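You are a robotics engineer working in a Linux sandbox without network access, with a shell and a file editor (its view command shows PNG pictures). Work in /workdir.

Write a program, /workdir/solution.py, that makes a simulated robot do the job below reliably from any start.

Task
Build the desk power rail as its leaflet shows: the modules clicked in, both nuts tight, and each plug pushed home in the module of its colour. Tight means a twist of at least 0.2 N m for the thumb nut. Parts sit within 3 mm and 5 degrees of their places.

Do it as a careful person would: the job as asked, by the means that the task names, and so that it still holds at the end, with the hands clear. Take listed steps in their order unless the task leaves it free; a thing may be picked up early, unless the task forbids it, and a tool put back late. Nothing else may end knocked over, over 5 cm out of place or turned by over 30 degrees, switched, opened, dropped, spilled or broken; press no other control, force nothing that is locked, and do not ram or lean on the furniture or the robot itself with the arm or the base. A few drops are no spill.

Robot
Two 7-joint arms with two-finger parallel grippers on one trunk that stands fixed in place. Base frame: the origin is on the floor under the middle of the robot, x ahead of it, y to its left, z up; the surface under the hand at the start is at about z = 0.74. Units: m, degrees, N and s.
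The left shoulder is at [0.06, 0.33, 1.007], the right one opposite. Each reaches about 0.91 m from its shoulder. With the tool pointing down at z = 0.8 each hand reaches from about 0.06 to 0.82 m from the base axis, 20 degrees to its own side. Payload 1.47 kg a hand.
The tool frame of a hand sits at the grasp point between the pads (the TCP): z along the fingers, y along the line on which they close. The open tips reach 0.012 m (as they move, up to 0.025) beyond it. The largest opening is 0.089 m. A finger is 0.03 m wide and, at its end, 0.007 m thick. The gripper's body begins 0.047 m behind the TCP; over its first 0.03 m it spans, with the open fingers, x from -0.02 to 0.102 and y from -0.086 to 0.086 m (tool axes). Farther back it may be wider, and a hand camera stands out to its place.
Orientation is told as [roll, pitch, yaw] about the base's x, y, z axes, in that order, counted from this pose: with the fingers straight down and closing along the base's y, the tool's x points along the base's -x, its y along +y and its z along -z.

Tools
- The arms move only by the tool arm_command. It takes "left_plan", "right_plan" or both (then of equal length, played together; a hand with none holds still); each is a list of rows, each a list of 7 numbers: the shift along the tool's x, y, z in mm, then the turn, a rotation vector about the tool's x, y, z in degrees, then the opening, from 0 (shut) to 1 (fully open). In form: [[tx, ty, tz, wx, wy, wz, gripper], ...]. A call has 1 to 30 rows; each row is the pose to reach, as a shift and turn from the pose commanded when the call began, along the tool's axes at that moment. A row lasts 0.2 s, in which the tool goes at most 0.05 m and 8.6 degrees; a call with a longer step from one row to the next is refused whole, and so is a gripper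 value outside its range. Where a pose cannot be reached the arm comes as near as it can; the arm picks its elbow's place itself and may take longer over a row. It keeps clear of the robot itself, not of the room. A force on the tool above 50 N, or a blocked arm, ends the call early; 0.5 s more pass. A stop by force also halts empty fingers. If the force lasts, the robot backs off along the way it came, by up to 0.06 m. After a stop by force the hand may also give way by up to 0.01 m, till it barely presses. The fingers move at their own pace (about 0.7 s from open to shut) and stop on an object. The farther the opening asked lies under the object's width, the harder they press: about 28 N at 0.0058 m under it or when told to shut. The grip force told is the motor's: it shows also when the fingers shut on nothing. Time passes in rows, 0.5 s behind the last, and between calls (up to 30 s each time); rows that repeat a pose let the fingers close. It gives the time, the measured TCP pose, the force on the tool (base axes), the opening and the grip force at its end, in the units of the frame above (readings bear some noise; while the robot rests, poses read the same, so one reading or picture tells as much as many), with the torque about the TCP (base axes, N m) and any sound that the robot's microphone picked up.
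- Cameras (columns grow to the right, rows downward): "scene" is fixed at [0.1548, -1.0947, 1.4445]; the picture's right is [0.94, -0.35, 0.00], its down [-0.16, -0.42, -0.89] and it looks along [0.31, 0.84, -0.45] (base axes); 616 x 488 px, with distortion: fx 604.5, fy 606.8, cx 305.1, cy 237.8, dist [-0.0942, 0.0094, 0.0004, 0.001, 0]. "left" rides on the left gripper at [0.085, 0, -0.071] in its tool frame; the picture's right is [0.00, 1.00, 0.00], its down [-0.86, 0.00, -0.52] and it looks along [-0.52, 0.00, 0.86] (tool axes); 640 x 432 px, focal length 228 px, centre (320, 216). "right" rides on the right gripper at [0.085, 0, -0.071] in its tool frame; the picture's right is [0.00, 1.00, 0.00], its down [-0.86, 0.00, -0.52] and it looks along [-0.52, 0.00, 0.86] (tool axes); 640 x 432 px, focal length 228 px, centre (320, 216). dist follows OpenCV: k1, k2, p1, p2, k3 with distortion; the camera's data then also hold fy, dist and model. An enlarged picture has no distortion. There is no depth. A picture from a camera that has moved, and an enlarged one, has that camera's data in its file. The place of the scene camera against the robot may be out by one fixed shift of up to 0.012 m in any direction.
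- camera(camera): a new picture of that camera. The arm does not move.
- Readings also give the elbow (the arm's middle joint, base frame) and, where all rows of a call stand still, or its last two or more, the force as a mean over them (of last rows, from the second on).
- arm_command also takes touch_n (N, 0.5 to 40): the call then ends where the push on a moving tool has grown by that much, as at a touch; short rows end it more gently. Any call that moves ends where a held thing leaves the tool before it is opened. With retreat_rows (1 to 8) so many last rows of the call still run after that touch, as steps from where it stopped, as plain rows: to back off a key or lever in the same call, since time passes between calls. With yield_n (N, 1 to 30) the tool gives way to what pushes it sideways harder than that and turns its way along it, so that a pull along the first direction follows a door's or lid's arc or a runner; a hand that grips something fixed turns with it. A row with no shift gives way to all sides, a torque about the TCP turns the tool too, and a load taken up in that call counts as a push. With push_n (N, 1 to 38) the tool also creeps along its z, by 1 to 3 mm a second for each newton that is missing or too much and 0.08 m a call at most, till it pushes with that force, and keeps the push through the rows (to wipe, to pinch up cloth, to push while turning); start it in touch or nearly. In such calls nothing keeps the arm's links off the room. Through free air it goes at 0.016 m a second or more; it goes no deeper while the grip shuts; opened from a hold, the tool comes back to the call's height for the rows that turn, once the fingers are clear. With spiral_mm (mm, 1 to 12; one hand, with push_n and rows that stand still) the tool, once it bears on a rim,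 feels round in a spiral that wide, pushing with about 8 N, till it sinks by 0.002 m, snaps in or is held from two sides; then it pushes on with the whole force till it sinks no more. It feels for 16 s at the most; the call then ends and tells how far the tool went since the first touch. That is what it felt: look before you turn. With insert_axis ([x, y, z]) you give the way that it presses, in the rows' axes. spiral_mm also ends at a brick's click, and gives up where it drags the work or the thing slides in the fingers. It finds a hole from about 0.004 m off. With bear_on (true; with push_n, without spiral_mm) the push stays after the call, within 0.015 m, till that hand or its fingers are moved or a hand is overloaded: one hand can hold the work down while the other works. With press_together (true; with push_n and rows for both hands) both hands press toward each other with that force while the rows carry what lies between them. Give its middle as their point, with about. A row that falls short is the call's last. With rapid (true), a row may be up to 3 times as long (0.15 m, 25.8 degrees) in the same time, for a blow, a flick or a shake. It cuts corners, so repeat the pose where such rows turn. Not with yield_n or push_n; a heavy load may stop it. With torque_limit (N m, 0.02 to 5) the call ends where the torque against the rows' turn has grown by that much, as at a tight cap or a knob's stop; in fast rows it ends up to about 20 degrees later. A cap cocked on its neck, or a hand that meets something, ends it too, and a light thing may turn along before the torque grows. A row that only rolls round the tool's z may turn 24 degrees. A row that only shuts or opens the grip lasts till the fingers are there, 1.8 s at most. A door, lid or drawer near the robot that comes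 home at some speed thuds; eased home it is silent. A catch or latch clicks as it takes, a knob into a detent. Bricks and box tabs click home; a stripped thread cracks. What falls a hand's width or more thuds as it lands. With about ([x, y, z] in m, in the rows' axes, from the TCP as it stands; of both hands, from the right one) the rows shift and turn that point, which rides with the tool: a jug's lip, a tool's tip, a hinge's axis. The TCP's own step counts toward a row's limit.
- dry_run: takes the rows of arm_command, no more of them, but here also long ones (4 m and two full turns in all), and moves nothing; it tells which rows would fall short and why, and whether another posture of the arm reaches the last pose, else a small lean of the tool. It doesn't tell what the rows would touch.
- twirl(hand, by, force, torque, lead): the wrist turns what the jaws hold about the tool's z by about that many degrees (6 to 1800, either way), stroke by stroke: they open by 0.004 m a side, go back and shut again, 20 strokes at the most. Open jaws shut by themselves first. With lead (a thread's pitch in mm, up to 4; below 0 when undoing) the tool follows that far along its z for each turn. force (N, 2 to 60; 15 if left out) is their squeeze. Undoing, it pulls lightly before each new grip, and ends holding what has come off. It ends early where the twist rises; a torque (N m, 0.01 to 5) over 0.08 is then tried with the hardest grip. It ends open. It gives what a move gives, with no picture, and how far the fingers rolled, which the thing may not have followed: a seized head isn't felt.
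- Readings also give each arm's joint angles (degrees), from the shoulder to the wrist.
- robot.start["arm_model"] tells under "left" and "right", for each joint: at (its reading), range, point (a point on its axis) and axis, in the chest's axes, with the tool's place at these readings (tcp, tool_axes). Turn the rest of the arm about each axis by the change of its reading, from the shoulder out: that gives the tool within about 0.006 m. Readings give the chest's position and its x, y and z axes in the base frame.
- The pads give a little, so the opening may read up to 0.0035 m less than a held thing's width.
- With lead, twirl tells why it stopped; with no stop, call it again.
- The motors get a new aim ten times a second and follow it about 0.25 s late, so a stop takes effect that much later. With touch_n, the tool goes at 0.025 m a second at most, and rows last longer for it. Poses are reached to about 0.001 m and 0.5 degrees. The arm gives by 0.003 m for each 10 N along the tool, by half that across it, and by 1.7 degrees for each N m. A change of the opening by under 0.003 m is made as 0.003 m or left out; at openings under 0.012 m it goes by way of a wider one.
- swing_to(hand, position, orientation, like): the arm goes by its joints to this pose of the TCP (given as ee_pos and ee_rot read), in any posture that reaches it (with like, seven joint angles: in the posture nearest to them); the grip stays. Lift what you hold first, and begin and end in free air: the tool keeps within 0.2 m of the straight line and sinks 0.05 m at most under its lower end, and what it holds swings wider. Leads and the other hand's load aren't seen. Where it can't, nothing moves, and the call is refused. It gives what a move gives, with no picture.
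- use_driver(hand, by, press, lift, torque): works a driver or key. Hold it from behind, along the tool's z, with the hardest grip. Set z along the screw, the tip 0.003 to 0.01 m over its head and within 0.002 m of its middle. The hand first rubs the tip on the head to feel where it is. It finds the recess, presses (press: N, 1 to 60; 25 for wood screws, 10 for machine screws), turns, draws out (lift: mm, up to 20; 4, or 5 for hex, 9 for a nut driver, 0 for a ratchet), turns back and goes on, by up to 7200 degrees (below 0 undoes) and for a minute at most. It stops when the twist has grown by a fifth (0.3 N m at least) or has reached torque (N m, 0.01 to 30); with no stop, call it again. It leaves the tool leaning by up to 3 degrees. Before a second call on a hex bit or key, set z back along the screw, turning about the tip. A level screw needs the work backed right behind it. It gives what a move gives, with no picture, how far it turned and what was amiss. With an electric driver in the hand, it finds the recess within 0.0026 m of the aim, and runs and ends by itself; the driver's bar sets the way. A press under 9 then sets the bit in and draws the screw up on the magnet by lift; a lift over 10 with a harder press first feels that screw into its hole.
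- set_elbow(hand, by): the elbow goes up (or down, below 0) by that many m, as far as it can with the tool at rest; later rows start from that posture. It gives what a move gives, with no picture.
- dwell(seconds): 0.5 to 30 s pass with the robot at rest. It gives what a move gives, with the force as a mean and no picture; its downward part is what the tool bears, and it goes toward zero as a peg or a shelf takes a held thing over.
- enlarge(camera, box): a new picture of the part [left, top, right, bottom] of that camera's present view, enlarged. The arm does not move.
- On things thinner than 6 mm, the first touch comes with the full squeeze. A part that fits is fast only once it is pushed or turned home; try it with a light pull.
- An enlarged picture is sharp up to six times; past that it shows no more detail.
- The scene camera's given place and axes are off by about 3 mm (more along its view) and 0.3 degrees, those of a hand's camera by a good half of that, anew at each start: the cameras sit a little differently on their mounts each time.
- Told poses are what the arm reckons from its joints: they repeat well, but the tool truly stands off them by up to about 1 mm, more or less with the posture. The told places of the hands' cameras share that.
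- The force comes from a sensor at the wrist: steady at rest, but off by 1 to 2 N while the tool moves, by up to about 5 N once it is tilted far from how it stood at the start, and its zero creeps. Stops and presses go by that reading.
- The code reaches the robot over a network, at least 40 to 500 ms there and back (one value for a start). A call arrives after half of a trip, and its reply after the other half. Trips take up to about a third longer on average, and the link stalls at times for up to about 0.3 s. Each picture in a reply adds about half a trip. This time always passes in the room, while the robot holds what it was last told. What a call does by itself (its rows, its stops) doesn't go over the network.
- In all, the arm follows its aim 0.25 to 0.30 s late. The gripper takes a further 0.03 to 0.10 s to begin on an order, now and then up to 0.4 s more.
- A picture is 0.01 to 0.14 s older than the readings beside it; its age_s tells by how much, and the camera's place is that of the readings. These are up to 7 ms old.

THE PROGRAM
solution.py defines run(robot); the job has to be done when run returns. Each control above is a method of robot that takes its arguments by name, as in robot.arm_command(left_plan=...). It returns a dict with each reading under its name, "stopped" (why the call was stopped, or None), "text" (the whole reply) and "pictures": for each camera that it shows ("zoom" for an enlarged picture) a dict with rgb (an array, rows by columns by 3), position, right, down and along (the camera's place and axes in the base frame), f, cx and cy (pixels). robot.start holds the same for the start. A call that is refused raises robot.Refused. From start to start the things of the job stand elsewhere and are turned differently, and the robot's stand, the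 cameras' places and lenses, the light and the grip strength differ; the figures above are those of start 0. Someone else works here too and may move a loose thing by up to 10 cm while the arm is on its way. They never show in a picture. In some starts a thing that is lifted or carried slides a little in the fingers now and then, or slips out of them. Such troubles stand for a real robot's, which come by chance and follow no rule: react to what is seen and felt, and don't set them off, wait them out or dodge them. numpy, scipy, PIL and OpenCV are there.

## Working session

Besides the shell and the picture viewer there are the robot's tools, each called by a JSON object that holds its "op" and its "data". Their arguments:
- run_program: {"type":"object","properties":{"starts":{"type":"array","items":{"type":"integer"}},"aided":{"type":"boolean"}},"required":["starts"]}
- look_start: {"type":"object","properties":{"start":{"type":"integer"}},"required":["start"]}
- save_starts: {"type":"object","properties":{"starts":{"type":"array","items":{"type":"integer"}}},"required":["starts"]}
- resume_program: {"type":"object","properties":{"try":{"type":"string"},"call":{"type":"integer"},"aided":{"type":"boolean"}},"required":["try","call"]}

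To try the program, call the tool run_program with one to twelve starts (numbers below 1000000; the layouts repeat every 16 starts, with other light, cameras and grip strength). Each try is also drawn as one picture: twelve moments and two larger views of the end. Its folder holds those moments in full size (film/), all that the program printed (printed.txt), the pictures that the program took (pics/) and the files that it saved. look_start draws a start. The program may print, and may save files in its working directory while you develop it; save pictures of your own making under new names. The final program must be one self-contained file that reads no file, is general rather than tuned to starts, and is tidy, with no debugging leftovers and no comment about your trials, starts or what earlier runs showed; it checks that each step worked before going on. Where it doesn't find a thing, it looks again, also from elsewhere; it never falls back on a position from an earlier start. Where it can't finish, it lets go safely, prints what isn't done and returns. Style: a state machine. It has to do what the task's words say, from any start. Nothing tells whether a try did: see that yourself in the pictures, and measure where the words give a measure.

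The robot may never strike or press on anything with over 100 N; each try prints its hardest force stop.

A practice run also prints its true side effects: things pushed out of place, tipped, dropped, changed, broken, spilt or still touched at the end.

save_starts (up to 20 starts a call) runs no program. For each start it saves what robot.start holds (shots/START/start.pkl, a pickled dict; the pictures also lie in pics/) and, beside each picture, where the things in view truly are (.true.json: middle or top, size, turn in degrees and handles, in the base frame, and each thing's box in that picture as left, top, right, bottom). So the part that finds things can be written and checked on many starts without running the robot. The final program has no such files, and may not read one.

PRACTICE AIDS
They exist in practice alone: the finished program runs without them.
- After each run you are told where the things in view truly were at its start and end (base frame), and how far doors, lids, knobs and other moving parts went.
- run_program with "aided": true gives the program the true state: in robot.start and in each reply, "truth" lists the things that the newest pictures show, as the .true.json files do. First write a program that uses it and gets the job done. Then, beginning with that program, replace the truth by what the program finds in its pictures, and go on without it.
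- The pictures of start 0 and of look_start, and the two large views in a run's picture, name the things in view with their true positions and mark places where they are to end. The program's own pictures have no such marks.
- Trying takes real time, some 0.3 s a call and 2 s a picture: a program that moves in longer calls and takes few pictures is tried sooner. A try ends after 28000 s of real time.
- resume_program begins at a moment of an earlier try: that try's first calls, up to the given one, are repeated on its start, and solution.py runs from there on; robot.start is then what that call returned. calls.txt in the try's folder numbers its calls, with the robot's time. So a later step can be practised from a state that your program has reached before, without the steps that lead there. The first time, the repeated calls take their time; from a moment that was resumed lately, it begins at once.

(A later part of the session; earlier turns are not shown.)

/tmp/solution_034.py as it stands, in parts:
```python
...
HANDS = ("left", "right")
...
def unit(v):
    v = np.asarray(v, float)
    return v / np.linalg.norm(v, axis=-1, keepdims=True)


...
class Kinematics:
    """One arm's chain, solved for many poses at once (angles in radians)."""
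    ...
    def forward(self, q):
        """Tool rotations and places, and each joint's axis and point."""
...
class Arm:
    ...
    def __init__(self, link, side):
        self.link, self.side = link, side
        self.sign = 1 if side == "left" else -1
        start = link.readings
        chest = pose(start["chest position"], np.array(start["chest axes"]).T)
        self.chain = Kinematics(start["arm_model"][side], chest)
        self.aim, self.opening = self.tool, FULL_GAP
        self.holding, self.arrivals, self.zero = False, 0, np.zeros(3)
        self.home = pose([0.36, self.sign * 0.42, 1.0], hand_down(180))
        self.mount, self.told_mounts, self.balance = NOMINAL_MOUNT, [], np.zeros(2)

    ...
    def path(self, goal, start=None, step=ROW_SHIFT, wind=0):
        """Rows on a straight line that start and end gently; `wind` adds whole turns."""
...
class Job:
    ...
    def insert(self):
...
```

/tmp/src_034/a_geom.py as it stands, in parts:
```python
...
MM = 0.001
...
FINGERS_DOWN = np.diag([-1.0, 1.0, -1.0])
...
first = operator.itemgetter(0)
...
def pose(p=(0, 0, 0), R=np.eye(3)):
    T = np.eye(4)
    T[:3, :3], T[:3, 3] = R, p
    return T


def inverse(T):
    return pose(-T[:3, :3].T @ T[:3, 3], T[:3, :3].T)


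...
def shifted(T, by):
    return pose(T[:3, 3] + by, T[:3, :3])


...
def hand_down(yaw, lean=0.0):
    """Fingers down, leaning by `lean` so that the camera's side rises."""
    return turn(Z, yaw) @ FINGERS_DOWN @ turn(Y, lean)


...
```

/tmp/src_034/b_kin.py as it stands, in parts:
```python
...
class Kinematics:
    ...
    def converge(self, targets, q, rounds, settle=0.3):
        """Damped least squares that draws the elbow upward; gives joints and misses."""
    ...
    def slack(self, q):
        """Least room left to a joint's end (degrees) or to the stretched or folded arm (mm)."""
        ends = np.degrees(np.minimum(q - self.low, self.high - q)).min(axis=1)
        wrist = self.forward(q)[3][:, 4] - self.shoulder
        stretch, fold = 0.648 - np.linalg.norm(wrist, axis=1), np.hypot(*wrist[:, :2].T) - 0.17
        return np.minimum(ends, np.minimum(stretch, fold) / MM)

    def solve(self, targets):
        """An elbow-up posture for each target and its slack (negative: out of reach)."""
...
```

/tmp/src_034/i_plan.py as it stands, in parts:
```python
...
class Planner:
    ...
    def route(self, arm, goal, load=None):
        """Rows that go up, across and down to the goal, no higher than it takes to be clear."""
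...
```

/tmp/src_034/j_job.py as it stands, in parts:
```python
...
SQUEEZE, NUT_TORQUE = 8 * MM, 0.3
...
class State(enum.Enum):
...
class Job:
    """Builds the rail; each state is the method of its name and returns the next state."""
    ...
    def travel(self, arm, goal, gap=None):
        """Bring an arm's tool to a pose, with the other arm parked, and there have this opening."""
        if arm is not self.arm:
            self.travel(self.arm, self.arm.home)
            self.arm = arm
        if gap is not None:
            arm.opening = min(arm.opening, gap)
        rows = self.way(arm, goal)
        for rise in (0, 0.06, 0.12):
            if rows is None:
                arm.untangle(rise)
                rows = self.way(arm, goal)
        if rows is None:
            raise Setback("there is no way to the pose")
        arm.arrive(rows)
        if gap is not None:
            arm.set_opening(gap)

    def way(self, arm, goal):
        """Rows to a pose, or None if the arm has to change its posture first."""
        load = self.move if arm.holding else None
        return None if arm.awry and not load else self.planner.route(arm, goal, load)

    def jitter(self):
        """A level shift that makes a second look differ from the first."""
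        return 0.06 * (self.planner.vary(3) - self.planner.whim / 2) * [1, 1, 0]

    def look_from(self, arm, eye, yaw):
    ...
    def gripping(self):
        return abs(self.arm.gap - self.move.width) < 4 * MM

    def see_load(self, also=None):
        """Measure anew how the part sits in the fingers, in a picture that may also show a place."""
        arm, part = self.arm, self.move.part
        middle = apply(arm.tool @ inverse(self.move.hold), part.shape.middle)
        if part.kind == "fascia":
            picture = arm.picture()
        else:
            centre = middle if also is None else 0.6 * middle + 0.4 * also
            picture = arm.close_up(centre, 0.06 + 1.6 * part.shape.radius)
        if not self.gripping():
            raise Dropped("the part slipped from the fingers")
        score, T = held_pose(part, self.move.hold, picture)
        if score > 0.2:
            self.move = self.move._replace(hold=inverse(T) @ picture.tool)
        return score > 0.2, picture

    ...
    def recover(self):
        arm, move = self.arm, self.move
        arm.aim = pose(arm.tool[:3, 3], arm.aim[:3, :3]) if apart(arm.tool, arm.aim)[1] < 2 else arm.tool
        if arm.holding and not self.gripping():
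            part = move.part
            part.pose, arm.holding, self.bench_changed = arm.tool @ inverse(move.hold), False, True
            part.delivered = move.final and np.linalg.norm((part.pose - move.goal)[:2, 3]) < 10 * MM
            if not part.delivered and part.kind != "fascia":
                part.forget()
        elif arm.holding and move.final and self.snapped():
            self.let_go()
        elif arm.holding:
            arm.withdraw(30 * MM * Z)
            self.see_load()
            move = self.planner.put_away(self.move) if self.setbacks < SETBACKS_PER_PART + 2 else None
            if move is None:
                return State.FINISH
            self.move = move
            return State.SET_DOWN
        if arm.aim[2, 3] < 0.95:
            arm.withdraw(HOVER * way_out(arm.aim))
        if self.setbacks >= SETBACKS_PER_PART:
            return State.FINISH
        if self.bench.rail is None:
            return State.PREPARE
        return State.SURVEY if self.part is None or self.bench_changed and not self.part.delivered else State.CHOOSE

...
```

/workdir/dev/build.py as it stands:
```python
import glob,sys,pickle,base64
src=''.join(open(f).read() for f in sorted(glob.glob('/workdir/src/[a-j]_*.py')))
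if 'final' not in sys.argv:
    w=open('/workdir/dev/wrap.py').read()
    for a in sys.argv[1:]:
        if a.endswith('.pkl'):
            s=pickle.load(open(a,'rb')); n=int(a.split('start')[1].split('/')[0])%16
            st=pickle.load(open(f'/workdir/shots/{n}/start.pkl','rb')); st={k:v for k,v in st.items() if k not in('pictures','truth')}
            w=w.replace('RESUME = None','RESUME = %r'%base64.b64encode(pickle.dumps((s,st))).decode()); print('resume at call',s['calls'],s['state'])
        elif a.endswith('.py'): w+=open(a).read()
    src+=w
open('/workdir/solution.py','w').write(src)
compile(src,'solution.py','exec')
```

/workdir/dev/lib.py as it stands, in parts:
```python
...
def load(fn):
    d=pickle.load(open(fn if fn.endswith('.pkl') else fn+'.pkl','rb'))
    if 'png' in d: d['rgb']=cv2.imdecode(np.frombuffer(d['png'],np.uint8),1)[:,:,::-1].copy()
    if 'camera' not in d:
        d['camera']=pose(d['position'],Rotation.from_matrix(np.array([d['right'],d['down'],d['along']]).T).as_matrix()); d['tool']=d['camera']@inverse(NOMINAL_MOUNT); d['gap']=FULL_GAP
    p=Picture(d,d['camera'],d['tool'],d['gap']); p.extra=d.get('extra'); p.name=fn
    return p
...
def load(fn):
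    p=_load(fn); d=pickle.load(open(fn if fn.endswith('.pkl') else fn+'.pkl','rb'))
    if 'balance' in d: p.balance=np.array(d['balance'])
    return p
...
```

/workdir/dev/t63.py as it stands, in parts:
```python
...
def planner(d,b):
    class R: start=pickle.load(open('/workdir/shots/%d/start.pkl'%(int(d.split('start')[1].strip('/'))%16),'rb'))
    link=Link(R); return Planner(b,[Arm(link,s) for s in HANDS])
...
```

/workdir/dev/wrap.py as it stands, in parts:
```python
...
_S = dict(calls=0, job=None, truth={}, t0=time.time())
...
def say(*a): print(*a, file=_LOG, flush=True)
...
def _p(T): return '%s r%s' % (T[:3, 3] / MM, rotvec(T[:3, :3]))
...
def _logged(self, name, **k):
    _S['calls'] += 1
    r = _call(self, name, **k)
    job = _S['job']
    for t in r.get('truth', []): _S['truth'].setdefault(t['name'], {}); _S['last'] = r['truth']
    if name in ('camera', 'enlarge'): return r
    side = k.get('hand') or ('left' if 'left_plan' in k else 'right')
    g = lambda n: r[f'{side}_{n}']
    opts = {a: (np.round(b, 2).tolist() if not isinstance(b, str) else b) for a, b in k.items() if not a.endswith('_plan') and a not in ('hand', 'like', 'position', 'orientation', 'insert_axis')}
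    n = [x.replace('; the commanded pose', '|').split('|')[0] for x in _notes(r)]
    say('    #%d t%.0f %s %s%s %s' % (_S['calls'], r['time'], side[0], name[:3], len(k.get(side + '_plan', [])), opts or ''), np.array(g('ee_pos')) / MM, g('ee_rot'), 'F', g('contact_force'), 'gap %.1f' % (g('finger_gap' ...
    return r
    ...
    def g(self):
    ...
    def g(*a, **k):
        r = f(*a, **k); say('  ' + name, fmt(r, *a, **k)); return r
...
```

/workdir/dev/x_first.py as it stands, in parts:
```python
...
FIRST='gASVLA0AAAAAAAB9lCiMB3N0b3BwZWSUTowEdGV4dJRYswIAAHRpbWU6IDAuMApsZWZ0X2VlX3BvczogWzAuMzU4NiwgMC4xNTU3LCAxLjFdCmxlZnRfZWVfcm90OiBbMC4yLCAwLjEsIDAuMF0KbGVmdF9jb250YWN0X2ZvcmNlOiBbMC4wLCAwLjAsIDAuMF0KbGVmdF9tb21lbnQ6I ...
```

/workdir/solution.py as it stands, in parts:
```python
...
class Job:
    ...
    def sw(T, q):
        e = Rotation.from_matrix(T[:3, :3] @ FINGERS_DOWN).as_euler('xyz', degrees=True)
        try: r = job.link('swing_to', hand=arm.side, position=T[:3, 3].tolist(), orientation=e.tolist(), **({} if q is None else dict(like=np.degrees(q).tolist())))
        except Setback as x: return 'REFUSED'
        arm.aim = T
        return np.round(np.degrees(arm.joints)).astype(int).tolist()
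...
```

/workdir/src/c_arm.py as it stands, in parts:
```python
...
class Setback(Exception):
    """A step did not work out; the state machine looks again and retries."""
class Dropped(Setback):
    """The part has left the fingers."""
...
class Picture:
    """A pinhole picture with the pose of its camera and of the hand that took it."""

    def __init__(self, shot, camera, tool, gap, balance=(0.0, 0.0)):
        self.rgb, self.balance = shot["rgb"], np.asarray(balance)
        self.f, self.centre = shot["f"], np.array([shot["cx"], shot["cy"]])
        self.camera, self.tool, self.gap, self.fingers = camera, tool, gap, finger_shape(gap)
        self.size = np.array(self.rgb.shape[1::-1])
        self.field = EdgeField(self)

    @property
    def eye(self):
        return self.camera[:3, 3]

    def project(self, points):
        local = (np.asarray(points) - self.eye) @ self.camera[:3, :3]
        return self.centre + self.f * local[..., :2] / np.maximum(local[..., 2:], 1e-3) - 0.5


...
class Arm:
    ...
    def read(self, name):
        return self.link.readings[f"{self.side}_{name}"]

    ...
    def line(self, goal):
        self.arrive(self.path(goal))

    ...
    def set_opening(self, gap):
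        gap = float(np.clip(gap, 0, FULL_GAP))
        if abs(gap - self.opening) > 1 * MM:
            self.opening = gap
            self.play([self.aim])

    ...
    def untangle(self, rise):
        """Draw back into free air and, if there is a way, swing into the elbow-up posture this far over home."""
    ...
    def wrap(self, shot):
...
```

{"op": "resume_program", "data": {"try": "035_start255", "call": 135}}

```text
start 255: the program ran to its end; ended at 322 s after 24 calls; force stops 0; side effects: pr switch is still touched; picture: runs/041_start255/film.png
truly, at the start (base frame, m): end block middle [0.741, -0.015, 0.769], turned -158.0 degrees; end block middle [0.746, 0.053, 0.769], turned 53.0 degrees; rail fascia middle [0.625, 0.065, 0.763], turned -90.0 degrees; switch module middle [0.614, 0.492, 0.764], turned -89.0 degrees; white socket module middle [0.474, 0.431, 0.772], turned 161.0 degrees; white socket module middle [0.515, 0.347, 0.772], turned -92.0 degrees; red socket module middle [0.691, 0.141, 0.772], turned 98.0 degrees; blank module middle [0.428, -0.242, 0.751], turned -33.0 degrees; usb module middle [0.6, -0.245, 0.772], turned -90.0 degrees; phone module middle [0.765, -0.307, 0.769], turned -73.0 degrees; network module middle [0.53, -0.22, 0.769], turned 143.0 degrees; audio module middle [0.657, -0.225, 0.769], turned 18.0 degrees; video module middle [0.51, -0.3, 0.772], turned -90.0 degrees; thumb nut middle [0.585, -0.302, 0.765], turned -130.0 degrees; thumb nut middle [0.667, -0.304, 0.765], turned -51.0 degrees; red charger middle [0.71, 0.365, 0.787], turned -90.0 degrees
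truly, at the end (base frame, m): end block middle [0.741, -0.015, 0.769], turned -158.0 degrees; end block middle [0.746, 0.053, 0.769], turned 53.0 degrees; rail fascia middle [0.625, 0.065, 0.763], turned -90.0 degrees; switch module middle [0.381, 0.284, 1.075], turned -69.0 degrees; white socket module middle [0.474, 0.431, 0.772], turned 161.0 degrees; white socket module middle [0.515, 0.347, 0.772], turned -92.0 degrees; red socket module middle [0.691, 0.141, 0.772], turned 98.0 degrees; blank module middle [0.428, -0.242, 0.751], turned -33.0 degrees; usb module middle [0.6, -0.245, 0.772], turned -90.0 degrees; phone module middle [0.765, -0.307, 0.769], turned -73.0 degrees; network module middle [0.53, -0.22, 0.769], turned 143.0 degrees; audio module middle [0.657, -0.225, 0.769], turned 18.0 degrees; video module middle [0.51, -0.3, 0.772], turned -90.0 degrees; thumb nut middle [0.585, -0.302, 0.765], turned -130.0 degrees; thumb nut middle [0.667, -0.304, 0.765], turned -51.0 degrees; red charger middle [0.71, 0.365, 0.787], turned -90.0 degrees
[-84, 30, 126, 100, -23, 106, -43] miss 0.0 sink 0 [-84, 30, 126, 100, -23, 106, -43] [-82, 32, 125, 100, -24, 107, -41]
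[-83, 26, 120, 98, -21, 110, -41] miss 0.0 sink 0 [-80, 27, 120, 98, -22, 111, -40] [-81, 27, 120, 98, -22, 111, -40]
[-87, 19, 118, 99, -18, 112, -41] miss 0.0 sink 0 [-83, 22, 117, 98, -20, 113, -39] [-83, 22, 117, 99, -20, 113, -39]
[-88, 17, 116, 100, -19, 113, -37] miss 0.0 sink 0 [-85, 20, 115, 100, -20, 114, -35] [-85, 20, 115, 100, -20, 114, -35]
[-60, -18, 65, 104, -1, 108, -58] miss 0.0 sink 28 REFUSED REFUSED
[-61, -21, 63, 108, -1, 105, -52] miss 0.0 sink 25 REFUSED REFUSED
[-50, -18, 53, 112, -4, 102, -41] miss 0.0 sink 27 REFUSED REFUSED
[-41, -19, 42, 117, -5, 97, -33] miss 0.0 sink 29 REFUSED REFUSED
[-34, -21, 32, 123, -4, 92, -27] miss 0.0 sink 31 REFUSED REFUSED
[-28, -25, 22, 129, -3, 85, -22] miss 0.0 sink 32 REFUSED REFUSED
[-22, -29, 11, 135, -1, 78, -19] miss 0.0 sink 31 REFUSED REFUSED
[-17, -32, 0, 141, 0, 71, -17] miss 0.0 sink 28 REFUSED REFUSED
```

```bash
cd /workdir && cat > dev/x_sw4.py <<'E'

def run(robot):
    st = pickle.loads(base64.b64decode(FIRST))
    robot.start.update({k: v for k, v in st.items() if k not in robot.start})
    job = _S['job'] = Job(robot)
    job.arms[0].opening = 36 * MM
    rng = np.random.default_rng(1); out = []
    for arm in job.arms[::-1]:
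        for n in range(70):
            while True:
                T = pose([rng.uniform(0.33, 0.55), arm.sign * rng.uniform(0.2, 0.45), rng.uniform(0.98, 1.15)], hand_down(rng.uniform(70, 290), rng.uniform(0, 20)))
                q, s = arm.chain.solve([T])
                if s[0] < 10: continue
                if rng.random() < 0.5:
                    d = np.radians(rng.uniform(-150, 150)); q[0, 0] += d; q[0, 2] -= d
                    q, m = arm.chain.converge(T[None], q, 20, settle=0)
                    if m[0] > MM or arm.chain.slack(q)[0] < 5: continue
                break
            e = Rotation.from_matrix(T[:3, :3] @ FINGERS_DOWN).as_euler('xyz', degrees=True)
            q0, t0, w0 = arm.joints, job.link.readings['time'], time.time()
            try: job.link('swing_to', hand=arm.side, position=T[:3, 3].tolist(), orientation=e.tolist(), like=np.degrees(q[0]).tolist()); ok = ''
            except Setback as x: ok = str(x)
            out.append((arm.side, q0, q[0], arm.joints, ok, job.link.readings['time'] - t0, time.time() - w0))
        with contextlib.suppress(Setback): arm.aim = arm.tool; arm.line(arm.home)
    pickle.dump(out, open('sw.pkl', 'wb'))
E
python3 dev/build.py dev/x_first.py dev/x_sw4.py
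```

```text
(no output)
```

{"op": "resume_program", "data": {"try": "035_start255", "call": 135}}

```text
start 255: the program ran to its end; ended at 696 s after 142 calls; force stops 0; side effects: pr switch is still touched; picture: runs/042_start255/film.png
truly, at the start (base frame, m): end block middle [0.741, -0.015, 0.769], turned -158.0 degrees; end block middle [0.746, 0.053, 0.769], turned 53.0 degrees; rail fascia middle [0.625, 0.065, 0.763], turned -90.0 degrees; switch module middle [0.614, 0.492, 0.764], turned -89.0 degrees; white socket module middle [0.474, 0.431, 0.772], turned 161.0 degrees; white socket module middle [0.515, 0.347, 0.772], turned -92.0 degrees; red socket module middle [0.691, 0.141, 0.772], turned 98.0 degrees; blank module middle [0.428, -0.242, 0.751], turned -33.0 degrees; usb module middle [0.6, -0.245, 0.772], turned -90.0 degrees; phone module middle [0.765, -0.307, 0.769], turned -73.0 degrees; network module middle [0.53, -0.22, 0.769], turned 143.0 degrees; audio module middle [0.657, -0.225, 0.769], turned 18.0 degrees; video module middle [0.51, -0.3, 0.772], turned -90.0 degrees; thumb nut middle [0.585, -0.302, 0.765], turned -130.0 degrees; thumb nut middle [0.667, -0.304, 0.765], turned -51.0 degrees; red charger middle [0.71, 0.365, 0.787], turned -90.0 degrees
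truly, at the end (base frame, m): end block middle [0.741, -0.015, 0.769], turned -158.0 degrees; end block middle [0.746, 0.053, 0.769], turned 53.0 degrees; rail fascia middle [0.625, 0.065, 0.763], turned -90.0 degrees; switch module middle [0.354, 0.419, 0.968], turned 0.0 degrees; white socket module middle [0.474, 0.431, 0.772], turned 161.0 degrees; white socket module middle [0.515, 0.347, 0.772], turned -92.0 degrees; red socket module middle [0.691, 0.141, 0.772], turned 98.0 degrees; blank module middle [0.428, -0.242, 0.751], turned -33.0 degrees; usb module middle [0.6, -0.245, 0.772], turned -90.0 degrees; phone module middle [0.765, -0.307, 0.769], turned -73.0 degrees; network module middle [0.53, -0.22, 0.769], turned 143.0 degrees; audio module middle [0.657, -0.225, 0.769], turned 18.0 degrees; video module middle [0.51, -0.3, 0.772], turned -90.0 degrees; thumb nut middle [0.585, -0.302, 0.765], turned -130.0 degrees; thumb nut middle [0.667, -0.304, 0.765], turned -51.0 degrees; red charger middle [0.71, 0.365, 0.787], turned -90.0 degrees
```

```bash
cd /workdir && cp /tmp/solution_034.py /tmp/sol34.py && cat > /tmp/t81.py <<'E'
import sys,pickle; sys.path.insert(0,'/tmp')
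from sol34 import *
st=pickle.load(open('/workdir/shots/15/start.pkl','rb'))
chest=pose(st["chest position"], np.array(st["chest axes"]).T)
KK={s:Kinematics(st['arm_model'][s],chest) for s in HANDS}
D=lambda q:np.round(np.degrees(q)).astype(int).tolist()
rows=[]
for side,q0,q,q1,ok,dt,wt in pickle.load(open('/workdir/runs/042_start255/sw.pkl','rb')):
    R,t,ax,p=KK[side].forward(np.linspace(q0,q if ok else q1,21))
    d=unit(t[-1]-t[0]); off=np.linalg.norm(np.cross(t-t[0],d),axis=1)
    tl=np.degrees(np.arccos(-R[:,2,2]))
    rows.append((side[0],bool(ok),round((min(t[0,2],t[-1,2])-t[:,2].min())/MM),round(off.max()/MM),round(tl.max()-max(tl[0],tl[-1])),max(map(abs,D(q-q0))),0 if ok else max(map(abs,D(q-q1))),round(dt,1)))
for s in 'lr':
  for r in (False,True):
    print(s,'refused' if r else 'ok', ' '.join(str(x[2:]).replace(' ','') for x in sorted(rows) if x[0]==s and x[1]==r))
E
python3 /tmp/t81.py
```

```text
/tmp/t81.py:11: RuntimeWarning: invalid value encountered in arccos
  tl=np.degrees(np.arccos(-R[:,2,2]))
Traceback (most recent call last):
  File "/tmp/t81.py", line 12, in <module>
    rows.append((side[0],bool(ok),round((min(t[0,2],t[-1,2])-t[:,2].min())/MM),round(off.max()/MM),round(tl.max()-max(tl[0],tl[-1])),max(map(abs,D(q-q0))),0 if ok else max(map(abs,D(q-q1))),round(dt,1)))
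                                                                                                   ~~~~~^^^^^^^^^^^^^^^^^^^^^^^^^^^^
ValueError: cannot convert float NaN to integer
```

```bash
cd /workdir && sed -i 's/np.arccos(-R\[:,2,2\])/np.arccos(np.clip(-R[:,2,2],-1,1))/' /tmp/t81.py && python3 /tmp/t81.py
```

```text
l ok (0,1,0,20,3,1.3) (0,1,0,107,11,3.0) (0,1,0,129,1,3.4) (0,1,0,171,0,4.5) (0,2,0,22,4,1.8) (0,2,0,70,2,2.3) (0,3,0,114,1,3.1) (0,4,0,66,11,2.2) (0,4,0,140,2,3.6) (0,4,0,151,3,3.8) (0,5,0,78,0,2.4) (0,5,0,143,1,3.7) (0,6,0,26,2,1.5) (0,6,0,29,2,1.5) (0,7,0,101,3,2.9) (0,7,0,116,1,3.2) (0,7,0,136,6,3.5) (0,8,0,21,1,2.1) (0,8,0,45,0,1.9) (0,8,0,127,2,3.4) (0,8,0,158,1,4.0) (0,8,0,185,7,4.5) (0,9,0,65,6,2.1) (0,9,0,178,2,4.4) (0,9,0,188,2,4.5) (0,10,0,42,4,1.7) (0,10,0,107,2,2.9) (0,11,0,32,3,1.5) (0,15,0,74,3,2.4) (0,15,0,100,6,2.8) (0,15,0,131,3,3.5) (0,16,0,28,5,1.6) (0,16,0,160,2,4.1) (0,17,0,82,1,2.5) (0,19,0,28,1,1.6) (0,19,0,187,8,4.5) (0,20,0,113,3,3.1) (0,22,0,135,0,3.5) (0,23,0,148,10,3.8) (0,25,0,79,3,2.4) (0,28,0,61,1,2.1) (0,31,0,213,1,5.1) (0,33,0,96,3,2.8) (0,34,0,111,0,3.8) (0,37,0,81,1,2.7) (0,46,2,114,4,3.0) (0,56,0,222,4,5.1) (1,4,0,155,9,4.2) (8,70,4,166,5,4.5) (13,23,0,54,2,3.9) (84,90,2,140,5,3.6) (110,142,14,132,1,4.2)
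l refused (0,10,0,146,0,0.0) (2,37,0,162,0,0.0) (15,67,25,205,0,0.0) (18,39,3,117,0,0.0) (43,53,11,82,0,0.0) (57,66,0,124,0,0.0) (62,49,10,150,0,0.0) (72,73,7,70,0,0.0) (82,90,0,115,0,0.0) (83,92,14,96,0,0.0) (93,120,18,222,0,0.0) (100,116,23,174,0,0.0) (117,124,1,145,0,0.0) (157,163,9,132,0,0.0) (171,158,26,202,0,0.0) (268,272,21,263,0,0.0) (282,231,33,255,0,0.0) (306,251,50,271,0,0.0)
r ok (0,1,0,79,0,2.6) (0,2,0,92,3,2.7) (0,3,0,149,0,4.5) (0,3,0,169,0,4.2) (0,4,0,13,0,1.2) (0,4,0,59,1,2.0) (0,4,0,144,1,3.6) (0,5,0,13,1,1.3) (0,5,0,114,1,3.1) (0,5,0,124,2,3.3) (0,5,0,126,1,3.6) (0,5,0,129,1,3.4) (0,5,0,142,1,3.7) (0,6,0,111,5,3.1) (0,6,0,148,1,3.7) (0,7,0,48,1,1.8) (0,7,0,126,5,3.4) (0,8,0,66,1,2.2) (0,8,0,69,1,2.3) (0,9,0,47,1,1.8) (0,9,0,53,1,1.9) (0,9,0,129,5,3.4) (0,10,0,83,0,2.6) (0,10,0,101,2,2.9) (0,10,0,102,0,2.9) (0,11,0,56,1,2.0) (0,12,0,42,0,1.7) (0,12,0,192,7,4.6) (0,13,0,35,1,2.4) (0,13,0,57,1,2.0) (0,14,0,72,0,2.3) (0,14,0,73,3,2.2) (0,15,0,70,1,2.4) (0,16,0,97,3,2.8) (0,18,0,201,0,4.8) (0,19,0,114,2,3.2) (0,20,1,84,1,2.6) (0,21,0,39,0,1.8) (0,21,0,181,2,4.4) (0,21,1,61,3,2.0) (0,24,0,154,1,3.9) (0,24,1,65,0,2.2) (0,24,4,60,1,2.0) (0,26,0,56,0,2.0) (0,27,0,71,3,2.3) (0,28,0,86,2,2.6) (0,28,0,136,11,3.5) (0,34,0,54,0,1.9) (0,34,11,194,5,4.6) (0,39,2,52,1,1.9) (0,46,5,80,1,2.4) (1,35,0,160,2,4.0) (1,51,11,193,10,4.5) (2,3,0,121,1,3.2) (3,11,0,189,2,4.6) (34,61,5,124,1,3.4) (53,67,0,120,4,3.2) (54,66,10,168,2,4.2) (58,85,0,151,5,3.9) (59,68,0,141,18,3.5) (64,82,11,162,1,4.4) (66,75,9,141,11,3.5) (67,88,17,242,2,5.6) (71,61,6,169,0,4.2) (76,78,10,93,0,3.1) (90,76,15,138,2,3.8) (105,114,12,145,7,3.7) (109,115,16,136,6,3.7) (139,176,14,149,4,3.8) (210,215,25,182,5,4.5)
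r refused 
```

```bash
cd /workdir && cp /tmp/src_034/c_arm.py src/c_arm.py && python3 - <<'E'
def sub(f,a,b):
    s=open(f).read(); assert s.count(a)==1,(f,a,s.count(a)); open(f,'w').write(s.replace(a,b))
c='src/c_arm.py'; j='src/j_job.py'
sub(c,'''    @property
    def force(self):
''','''    @property
    def pinching(self):
        """Whether the fingers press on something between them."""
        return self.read("gripper_force") > 3 and self.gap > 1.5 * MM

    @property
    def force(self):
''')
sub(j,'''        rows = self.way(arm, goal)
        for rise in (0, 0.06, 0.12):
            if rows is None:
                arm.untangle(rise)
                rows = self.way(arm, goal)
''','''        load = self.move if arm.holding else None
        rows = None if arm.awry and not load else self.planner.route(arm, goal, load)
        for rise in (0, 0.06, 0.12):
            if rows is None:
                arm.untangle(rise)
                rows = self.planner.route(arm, goal, load)
''')
sub(j,'''    def way(self, arm, goal):
        """Rows to a pose, or None if the arm has to change its posture first."""
        load = self.move if arm.holding else None
        return None if arm.awry and not load else self.planner.route(arm, goal, load)

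''','')
sub(j,'''        return abs(self.arm.gap - self.move.width) < 4 * MM

''','''        """Whether the fingers stand at the width by which the part is to be held."""
        return abs(self.arm.gap - self.move.width) < 4 * MM

    def check_grip(self):
        """Make sure that the part is still held as before; the fingers close up on one that has slid off a step."""
        if not self.arm.pinching:
            raise Dropped("the part slipped from the fingers")
        if not self.gripping():
            self.move = self.move._replace(width=self.arm.gap)
            self.arm.set_opening(self.arm.gap - SQUEEZE)
            raise Setback("the part has slid in the fingers")

''')
sub(j,'''        if not self.gripping():
            raise Dropped("the part slipped from the fingers")
        score, T = held_pose''','''        self.check_grip()
        score, T = held_pose''')
sub(j,'''        if not self.gripping():
            raise Dropped("the part slipped from the fingers")
        part.pose = lying_flat''','''        self.check_grip()
        part.pose = lying_flat''')
sub(j,'''        if arm.holding and not self.gripping():
''','''        if arm.holding and not arm.pinching:
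''')
sub(j,'''            return State.SET_DOWN
        if arm.aim[2, 3] < 0.95:
''','''            return State.SET_DOWN
        elif arm.pinching:
            arm.set_opening(arm.gap + 8 * MM)
        if arm.aim[2, 3] < 0.95:
''')
w='dev/wrap.py'
sub(w,"""'gap %.1f' % (g('finger_gap') / MM),""","""'gap %.1f/%.0f' % (g('finger_gap') / MM, g('gripper_force')),""")
E
diff -r /tmp/src_034 src; cat dev/x_short.py dev/x_drop.py; cat dev/brief.sh; python3 dev/build.py
```

```text
diff -r /tmp/src_034/c_arm.py src/c_arm.py
93a94,98
>     def pinching(self):
>         """Whether the fingers press on something between them."""
>         return self.read("gripper_force") > 3 and self.gap > 1.5 * MM
> 
>     @property
diff -r /tmp/src_034/j_job.py src/j_job.py
65c65,66
<         rows = self.way(arm, goal)
---
>         load = self.move if arm.holding else None
>         rows = None if arm.awry and not load else self.planner.route(arm, goal, load)
69c70
<                 rows = self.way(arm, goal)
---
>                 rows = self.planner.route(arm, goal, load)
76,80d76
<     def way(self, arm, goal):
<         """Rows to a pose, or None if the arm has to change its posture first."""
<         load = self.move if arm.holding else None
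<         return None if arm.awry and not load else self.planner.route(arm, goal, load)
< 
116a113
>         """Whether the fingers stand at the width by which the part is to be held."""
118a116,124
>     def check_grip(self):
>         """Make sure that the part is still held as before; the fingers close up on one that has slid off a step."""
>         if not self.arm.pinching:
>             raise Dropped("the part slipped from the fingers")
>         if not self.gripping():
>             self.move = self.move._replace(width=self.arm.gap)
>             self.arm.set_opening(self.arm.gap - SQUEEZE)
>             raise Setback("the part has slid in the fingers")
> 
128,129c134
<         if not self.gripping():
<             raise Dropped("the part slipped from the fingers")
---
>         self.check_grip()
364,365c369
<         if not self.gripping():
<             raise Dropped("the part slipped from the fingers")
---
>         self.check_grip()
471c475
<         if arm.holding and not self.gripping():
---
>         if arm.holding and not arm.pinching:
486a491,492
>         elif arm.pinching:
>             arm.set_opening(arm.gap + 8 * MM)

_r0 = _restore
def _restore(job, s):
    st = _r0(job, s)
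    if job.seat is None and job.move is not None: job.seat = job.move.goal
    _S['limit'] = s['calls'] + 125
    return st
_ch = Job.choose
def _choose(self):
    if _S['calls'] > _S.get('limit', 1e9): return State.FINISH
    return _ch(self)
Job.choose = _choose

# practice of the recovery: let chosen parts fall once on their way
_al = Job.align
def _align(self):
    if 'drops' not in _S:
        _S['rng'] = rng = np.random.default_rng(int(abs(self.link.robot.start['left_ee_pos'][1]) * 1e4))
        _S['drops'] = set(rng.choice(['red charger', 'usb stick', 'network tester', 'video stick'], 2, replace=False)) | ({'fascia'} if rng.random() < 0.55 else set())
        say('  drops', _S['drops'])
    if self.part.name in _S['drops']:
        _S['drops'].discard(self.part.name); arm = self.arm
        rows = self.planner.route(arm, shifted(self.move.goal @ self.move.hold, (FITTINGS[self.part.kind].entry + 16) * MM * Z), self.move)
        arm.play(rows[:1 + int(_S['rng'].random() * len(rows))])
        arm.holding = False; arm.set_opening(self.move.width + 10 * MM); arm.play([arm.aim] * 2); arm.set_opening(self.move.width - SQUEEZE); arm.holding = True
        say('  !!SETBACK ALIGN', self.part.name, 'INJECTED DROP')
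        raise Dropped('injected')
    return _al(self)
Job.align = _align
python3 /workdir/dev/seg.py $1 $2 $3 | grep -v "^ #" | grep -v "sight_rail\|^CHOOSE\|^PLAN\|^PICK\|^RECOVER\|^ located" | cut -c1-150 | sed -E 's/(video stick|usb stick|network tester|red charger) //; s/ t[0-9]+ real .*//; s/ goal \[([^]]*)\].*/ to [\1]/; s/height_over_seat/h/g; s/shift\(tool\) //g; s/pose_under_hand/puh/; s/ call / /' | awk '/^(LOCATE|VERIFY|SURVEY)/{print ""} {printf "%s |", $0}'; echo
```

```bash
cd /workdir && cat > dev/x_two.py <<'E'

_ch = Job.choose
def _choose(self):
    if self.bench.parts[0].placed: return State.FINISH
    return _ch(self)
Job.choose = _choose
E
python3 dev/build.py dev/x_two.py
```

```text
(no output)
```

{"op": "run_program", "data": {"starts": [255]}}

```text
start 255: the program ran to its end; ended at 302 s after 133 calls; force stops 0; side effects: none; picture: runs/043_start255/film.png
truly, at the start (base frame, m): end block middle [0.741, -0.015, 0.769], turned -158.0 degrees; end block middle [0.746, 0.053, 0.769], turned 53.0 degrees; rail fascia middle [0.625, 0.065, 0.763], turned -90.0 degrees; switch module middle [0.614, 0.492, 0.764], turned -89.0 degrees; white socket module middle [0.474, 0.431, 0.772], turned 161.0 degrees; white socket module middle [0.515, 0.347, 0.772], turned -92.0 degrees; red socket module middle [0.691, 0.141, 0.772], turned 98.0 degrees; blank module middle [0.428, -0.242, 0.751], turned -33.0 degrees; usb module middle [0.6, -0.245, 0.772], turned -90.0 degrees; phone module middle [0.765, -0.307, 0.769], turned -73.0 degrees; network module middle [0.53, -0.22, 0.769], turned 143.0 degrees; audio module middle [0.657, -0.225, 0.769], turned 18.0 degrees; video module middle [0.51, -0.3, 0.772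], turned -90.0 degrees; thumb nut middle [0.585, -0.302, 0.765], turned -130.0 degrees; thumb nut middle [0.667, -0.304, 0.765], turned -51.0 degrees; red charger middle [0.71, 0.365, 0.787], turned -90.0 degrees
truly, at the end (base frame, m): end block middle [0.741, -0.015, 0.769], turned -158.0 degrees; rail fascia middle [0.625, 0.065, 0.763], turned -90.0 degrees; switch module middle [0.53, 0.203, 0.779], turned -90.0 degrees; white socket module middle [0.474, 0.431, 0.772], turned 161.0 degrees; white socket module middle [0.515, 0.347, 0.772], turned -92.0 degrees; red socket module middle [0.691, 0.141, 0.772], turned 98.0 degrees; blank module middle [0.428, -0.242, 0.751], turned -33.0 degrees; usb module middle [0.6, -0.245, 0.772], turned -90.0 degrees; phone module middle [0.765, -0.307, 0.769], turned -73.0 degrees; network module middle [0.53, -0.22, 0.769], turned 143.0 degrees; audio module middle [0.657, -0.225, 0.769], turned 20.0 degrees; video module middle [0.51, -0.3, 0.772], turned -90.0 degrees; thumb nut middle [0.585, -0.302, 0.765], turned -130.0 degrees; thumb nut middle [0.667, -0.304, 0.765], turned -51.0 degrees; red charger middle [0.71, 0.365, 0.787], turned -90.0 degrees; orange usb stick middle [0.71, 0.305, 0.786], turned -90.0 degrees
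Setback with the switch module, could not line the part up over its seat: the part slipped from the fingers.
Not done (could not line the part up over its seat: the part slipped from the fingers): first white socket module, second white socket module, red socket module, blank module, usb module, phone module, network module, audio module, video module, first end block, second end block, fascia, first thumb nut, second thumb nut, red charger, usb stick, network tester, video stick.
```

```bash
cd /workdir && grep -v "^    #" runs/043_start255/log.txt | grep -v "survey\|examine" | cut -c1-150
```

```text
PREPARE   call 0 t0 real 0
  calibrate True [-1.2  0.9  2. ] r[-0. -0. -0.]
  calibrate True [-0.9  1.6 -1. ] r[-0. -0. -0.]
FIND_RAIL   call 9 t18 real 15
  find_rail 0.40 [530.6  63.3 758.8] r[ -0.   0. -90.]
  fit find_rail 0.62 moved [-0.5  0.9 -1.3] 0.1 deg
  rail [530.1  64.2 757.4] r[  0.    0.  -90.1]
SURVEY   call 20 t37 real 33
  find_fascia 0.57 [625.6  64.6 755.5] r[  0.7  -1.1 -90.2]
CHOOSE   call 37 t66 real 85
LOCATE switch module  call 37 t66 real 85
  located [614.  491.4 763.5] tilt 84 head 95 False
PLAN switch module  call 42 t104 real 110
  move switch module left transfer w45 lean 59>10 goal [385.3 160.3 745. ] r[-11.8  11.8  89.4]
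PICK switch module  call 42 t104 real 111
  pose_under_hand 0.64 moved [-0.   0.4 -0. ]
SET_DOWN switch module  call 49 t122 real 129
  held_pose 0.65 shift(tool) [-0.3  0.1 -0.1] r[ 0.  -0.3  0. ]
CHOOSE switch module  call 55 t136 real 145
LOCATE switch module  call 55 t136 real 145
  located [385.5 162.6 755.7] tilt 0 head 90 False
PLAN switch module  call 63 t152 real 157
  move switch module left final w45 lean 0>0 goal [530.3 202.2 762.6] r[  0.    0.  -90.1]
PICK switch module  call 63 t152 real 158
  pose_under_hand 0.73 moved [ 0.2  0.1 -0. ]
ALIGN switch module  call 73 t172 real 173
  !!SETBACK ALIGN switch module the part slipped from the fingers
RECOVER switch module  call 74 t177 real 180
SURVEY switch module  call 75 t179 real 181
  find_fascia 0.62 [625.3  64.5 755.8] r[  0.7  -0.8 -90.2]
CHOOSE switch module  call 99 t224 real 233
LOCATE switch module  call 99 t224 real 233
  located [487.4 200.9 782.7] tilt 24 head 149 False
PLAN switch module  call 104 t250 real 253
  move switch module left final w45 lean 24>0 goal [530.3 202.2 762.6] r[  0.    0.  -90.1]
PICK switch module  call 104 t250 real 255
  pose_under_hand 0.66 moved [0.  0.3 0.3]
ALIGN switch module  call 111 t265 real 271
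  held_pose 0.72 shift(tool) [-0.2 -0.  -0.2] r[-0.1  0.1  0.1]
  sight_rail 0.70 off [ 0.4 -0.2 -0. ] r[ 0. -0. -0.]
  held_pose 0.72 shift(tool) [-0. -0.  0.] r[-0.1  0.   0.1]
  sight_rail 0.68 off [ 0.4 -0.2  0.2] r[0. 0. 0.]
INSERT switch module  call 116 t274 real 286
  height_over_seat 32.2
  height_over_seat 8.7
VERIFY switch module  call 124 t287 real 320
  sight_rail 0.65 off [0.1 0.1 0.1] r[ 0. -0. -0.]
  offset_from_seat [0.4 0.7 0.3] r[ 1.  -0.3  0.3]
FINISH switch module  call 129 t296 real 327
END could not line the part up over its seat: the part slipped from the fingers ['first white socket module', 'second white socket module', 'red socke
```

```bash
cd /workdir && cat > dev/x_slid.py <<'E'

_r0 = _restore
def _restore(job, s):
    st = _r0(job, s)
    for a in job.arms: a.aim = a.tool
    job.move = job.move._replace(hold=inverse(job.move.goal) @ shifted(job.arm.tool, -48 * MM * Z))
    say('hold', _p(job.move.hold))
    return st
E
python3 dev/build.py runs/043_start255/s0111_ALIGN.pkl dev/x_two.py dev/x_slid.py
```

```text
resume at call 111 ALIGN
```

{"op": "resume_program", "data": {"try": "035_start255", "call": 113}}

```text
start 255: the program ran to its end; ended at 356 s after 45 calls; force stops 0; side effects: none; picture: runs/044_start255/film.png
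truly, at the start (base frame, m): end block middle [0.741, -0.015, 0.769], turned -158.0 degrees; end block middle [0.746, 0.053, 0.769], turned 53.0 degrees; rail fascia middle [0.625, 0.065, 0.763], turned -90.0 degrees; switch module middle [0.614, 0.492, 0.764], turned -89.0 degrees; white socket module middle [0.474, 0.431, 0.772], turned 161.0 degrees; white socket module middle [0.515, 0.347, 0.772], turned -92.0 degrees; red socket module middle [0.691, 0.141, 0.772], turned 98.0 degrees; blank module middle [0.428, -0.242, 0.751], turned -33.0 degrees; usb module middle [0.6, -0.245, 0.772], turned -90.0 degrees; phone module middle [0.765, -0.307, 0.769], turned -73.0 degrees; network module middle [0.53, -0.22, 0.769], turned 143.0 degrees; audio module middle [0.657, -0.225, 0.769], turned 18.0 degrees; video module middle [0.51, -0.3, 0.772], turned -90.0 degrees; thumb nut middle [0.585, -0.302, 0.765], turned -130.0 degrees; thumb nut middle [0.667, -0.304, 0.765], turned -51.0 degrees; red charger middle [0.71, 0.365, 0.787], turned -90.0 degrees
truly, at the end (base frame, m): end block middle [0.741, -0.015, 0.769], turned -158.0 degrees; rail fascia middle [0.625, 0.065, 0.763], turned -90.0 degrees; switch module middle [0.53, 0.203, 0.779], turned 90.0 degrees; white socket module middle [0.474, 0.431, 0.772], turned 161.0 degrees; white socket module middle [0.515, 0.347, 0.772], turned -92.0 degrees; red socket module middle [0.691, 0.141, 0.772], turned 98.0 degrees; blank module middle [0.428, -0.242, 0.751], turned -33.0 degrees; usb module middle [0.6, -0.245, 0.772], turned -90.0 degrees; phone module middle [0.765, -0.307, 0.769], turned -73.0 degrees; network module middle [0.53, -0.22, 0.769], turned 143.0 degrees; audio module middle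 [0.657, -0.225, 0.769], turned 20.0 degrees; video module middle [0.51, -0.3, 0.772], turned -90.0 degrees; thumb nut middle [0.585, -0.302, 0.765], turned -130.0 degrees; thumb nut middle [0.667, -0.304, 0.765], turned -51.0 degrees; red charger middle [0.71, 0.365, 0.787], turned -90.0 degrees; orange usb stick middle [0.71, 0.305, 0.786], turned -90.0 degrees
Setback with the switch module, could not line the part up over its seat: the part has slid in the fingers.
Not done (could not line the part up over its seat: the part has slid in the fingers): first white socket module, second white socket module, red socket module, blank module, usb module, phone module, network module, audio module, video module, first end block, second end block, fascia, first thumb nut, second thumb nut, red charger, usb stick, network tester, video stick.
```

```bash
cd /workdir && grep -v "survey\|examine" runs/044_start255/log.txt | cut -c1-170 | head -40;  grep -v "survey\|examine\|^    #" runs/044_start255/log.txt | cut -c1-150 | tail -22
```

```text
hold [ 5.6 -0.1 38.9] r[179.9  -0.2  -0.1]
ALIGN switch module  call 111 t280 real 221
    #112 t281 l arm1  [530.2 196.6 849.3] [0.1, -0.1, 89.8] F [-0.1, 0.1, -0.5] gap 38.7/16 J [-49, 32, 70, 120, -38, 55, -47] 
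    #113 picture
    #114 t283 l arm1  [530.2 196.6 849.2] [0.1, -0.1, 89.8] F [0.0, 0.1, -0.5] gap 38.7/27 J [-49, 32, 70, 120, -38, 55, -47] 
  !!SETBACK ALIGN switch module the part has slid in the fingers
RECOVER switch module  call 114 t283 real 228
    #115 t285 l arm5  [530.1 196.3 879.3] [0.0, -0.1, 89.8] F [-0.1, 0.1, -0.6] gap 38.7/27 J [-52, 30, 74, 118, -34, 58, -50] 
    #116 picture
  held_pose 0.61 shift(tool) [-0.7  0.1  8.1] r[-0.1  0.5  0.2]
SET_DOWN switch module  call 116 t285 real 232
    #117 t288 l arm11  [391.5 160.7 811.4] [-0.2, -0.5, 150.4] F [0.0, 0.1, -0.3] gap 38.7/27 J [-74, 9, 99, 148, -16, 35, 9] 
    #118 picture
  held_pose 0.68 shift(tool) [-0.3  0.  -0. ] r[-0.1  0.4  0.1]
    #119 t291 l arm7 {'touch_n': 3} [391.6 160.9 786.6] [-0.2, -0.4, 150.3] F [0.1, 0.2, 1.4] gap 38.7/27 J [-47, 9, 72, 148, -18, 31, 11] ['stopped in row 7 (left hand):
    #120 t292 l arm1  [391.6 160.9 786.6] [-0.2, -0.4, 150.3] F [0.2, 0.2, -0.2] gap 50.9/0 J [-47, 9, 72, 148, -18, 31, 11] 
    #121 t294 l arm6  [391.5 160.6 831.7] [-0.2, -0.4, 150.3] F [0.1, -0.2, -0.5] gap 50.9/0 J [-84, 13, 110, 147, -20, 40, 12] 
CHOOSE switch module  call 121 t294 real 242
LOCATE switch module  call 121 t294 real 242
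    #122 t296 l arm9  [391.1 160.9 959.9] [-0.2, -0.4, 150.3] F [0.0, 0.3, -0.1] gap 50.9/0 J [-95, 30, 129, 135, -25, 67, 19] 
    #123 t298 l arm3  [381.2 161.6 960.2] [-0.2, -0.4, 150.3] F [0.0, 0.1, -0.1] gap 50.9/0 J [-96, 32, 131, 137, -26, 68, 20] 
    #124 t301 l swi0  [ 359.7  420.  1000.1] [0.0, -0.1, 179.8] F [0.1, 0.1, -0.3] gap 50.9/0 J [-17, -32, 0, 141, 0, 72, -17] 
    #125 t304 l arm11  [303.2 234.1 881.3] [0.0, -0.2, 179.8] F [0.1, 0.2, -0.1] gap 50.9/0 J [0, -39, 22, 164, 17, 55, 8] 
    #126 t306 l arm1  [303.3 234.2 881.4] [0.0, -0.2, 179.8] F [0.1, 0.2, -0.1] gap 88.8/0 J [0, -39, 22, 164, 17, 55, 8] 
    #127 picture
    #128 t308 l arm9  [303.   73.9 881.6] [0.0, 0.1, 179.9] F [0.1, 0.1, 0.0] gap 88.8/0 J [2, -21, 44, 148, 19, 50, 32] 
    #129 picture
  located [386.6 163.4 755.4] tilt 0 head 150 False
PLAN switch module  call 129 t308 real 255
  move switch module left final w45 lean 0>0 goal [530.3 202.2 762.6] r[  0.    0.  -90.1]
PICK switch module  call 129 t308 real 256
    #130 t314 l arm9  [387.9 162.9 821.8] [-0.1, -0.1, 150.6] F [-0.2, 0.1, -0.2] gap 58.9/0 J [-5, -5, 33, 149, 4, 36, -6] 
    #131 picture
  pose_under_hand 0.68 moved [-0.3  0.6  0. ]
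    #132 t316 l arm4  [387.4 163.1 802.1] [-0.1, 0.4, 150.2] F [-0.2, 0.0, 0.0] gap 58.9/0 J [-6, -2, 33, 150, 1, 31, -4] 
    #133 t318 l arm6 {'touch_n': 5} [387.2 163.  777.4] [-0.1, 0.3, 150.1] F [0.0, 0.2, -0.1] gap 58.9/0 J [-6, 4, 32, 150, -5, 26, 1] 
    #134 t319 l arm1  [387.2 162.9 777.6] [-0.2, 0.4, 150.1] F [0.1, 0.2, 0.0] gap 44.8/27 J [-6, 4, 32, 151, -5, 26, 1] 
    #135 t320 l arm2  [386.8 162.9 784.1] [-0.2, 0.4, 150.1] F [0.1, 0.2, -0.5] gap 44.8/27 J [-6, 2, 32, 150, -3, 27, 0] 
    #136 t322 l arm4  [387.4 162.8 799.7] [-0.2, 0.4, 150.1] F [0.0, 0.0, -0.4] gap 44.8/28 J [-5, -1, 33, 150, 1, 30, -3] 
ALIGN switch module  call 136 t322 real 268
SET_DOWN switch module  call 116 t285 real 232
  held_pose 0.68 shift(tool) [-0.3  0.  -0. ] r[-0.1  0.4  0.1]
CHOOSE switch module  call 121 t294 real 242
LOCATE switch module  call 121 t294 real 242
  located [386.6 163.4 755.4] tilt 0 head 150 False
PLAN switch module  call 129 t308 real 255
  move switch module left final w45 lean 0>0 goal [530.3 202.2 762.6] r[  0.    0.  -90.1]
PICK switch module  call 129 t308 real 256
  pose_under_hand 0.68 moved [-0.3  0.6  0. ]
ALIGN switch module  call 136 t322 real 268
  held_pose 0.70 shift(tool) [-0.1 -0.   0.1] r[-0.1 -0.4  0.1]
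  sight_rail 0.70 off [ 0.4 -0.3  0.1] r[ 0. -0.  0.]
  held_pose 0.71 shift(tool) [-0.  -0.   0.1] r[-0.  -0.2  0. ]
  sight_rail 0.71 off [ 0.4 -0.2 -0.1] r[ 0.  -0.   0.1]
INSERT switch module  call 141 t329 real 280
  height_over_seat 31.8
  height_over_seat 9.6
VERIFY switch module  call 150 t344 real 317
  sight_rail 0.65 off [ 0.3 -0.  -0.1] r[ 0. -0. -0.]
  offset_from_seat [0.1 0.4 0.1] r[-0.3 -0.3  0.1]
FINISH switch module  call 155 t352 real 324
END could not line the part up over its seat: the part has slid in the fingers ['first white socket module', 'second white socket module', 'red socket
```

```bash
cd /workdir && python3 dev/build.py final && python3 dev/lint.py; md5sum solution.py; cp solution.py /tmp/solution_045.py; rm -rf /tmp/src_045; cp -r src /tmp/src_045; grep -n "open(\|pickle\|truth\|self.way" solution.py
```

```text
unused ['__call__', '__init__', 'choose', 'finish', 'insert', 'locate', 'pick', 'prepare', 'press', 'recover', 'set_down', 'survey', 'tighten', 'verify']
no_screens {'picture'}
lines >120: 0 >130: 0 120
2ecd63440ca3eb702852917ae12d2a10  solution.py
```

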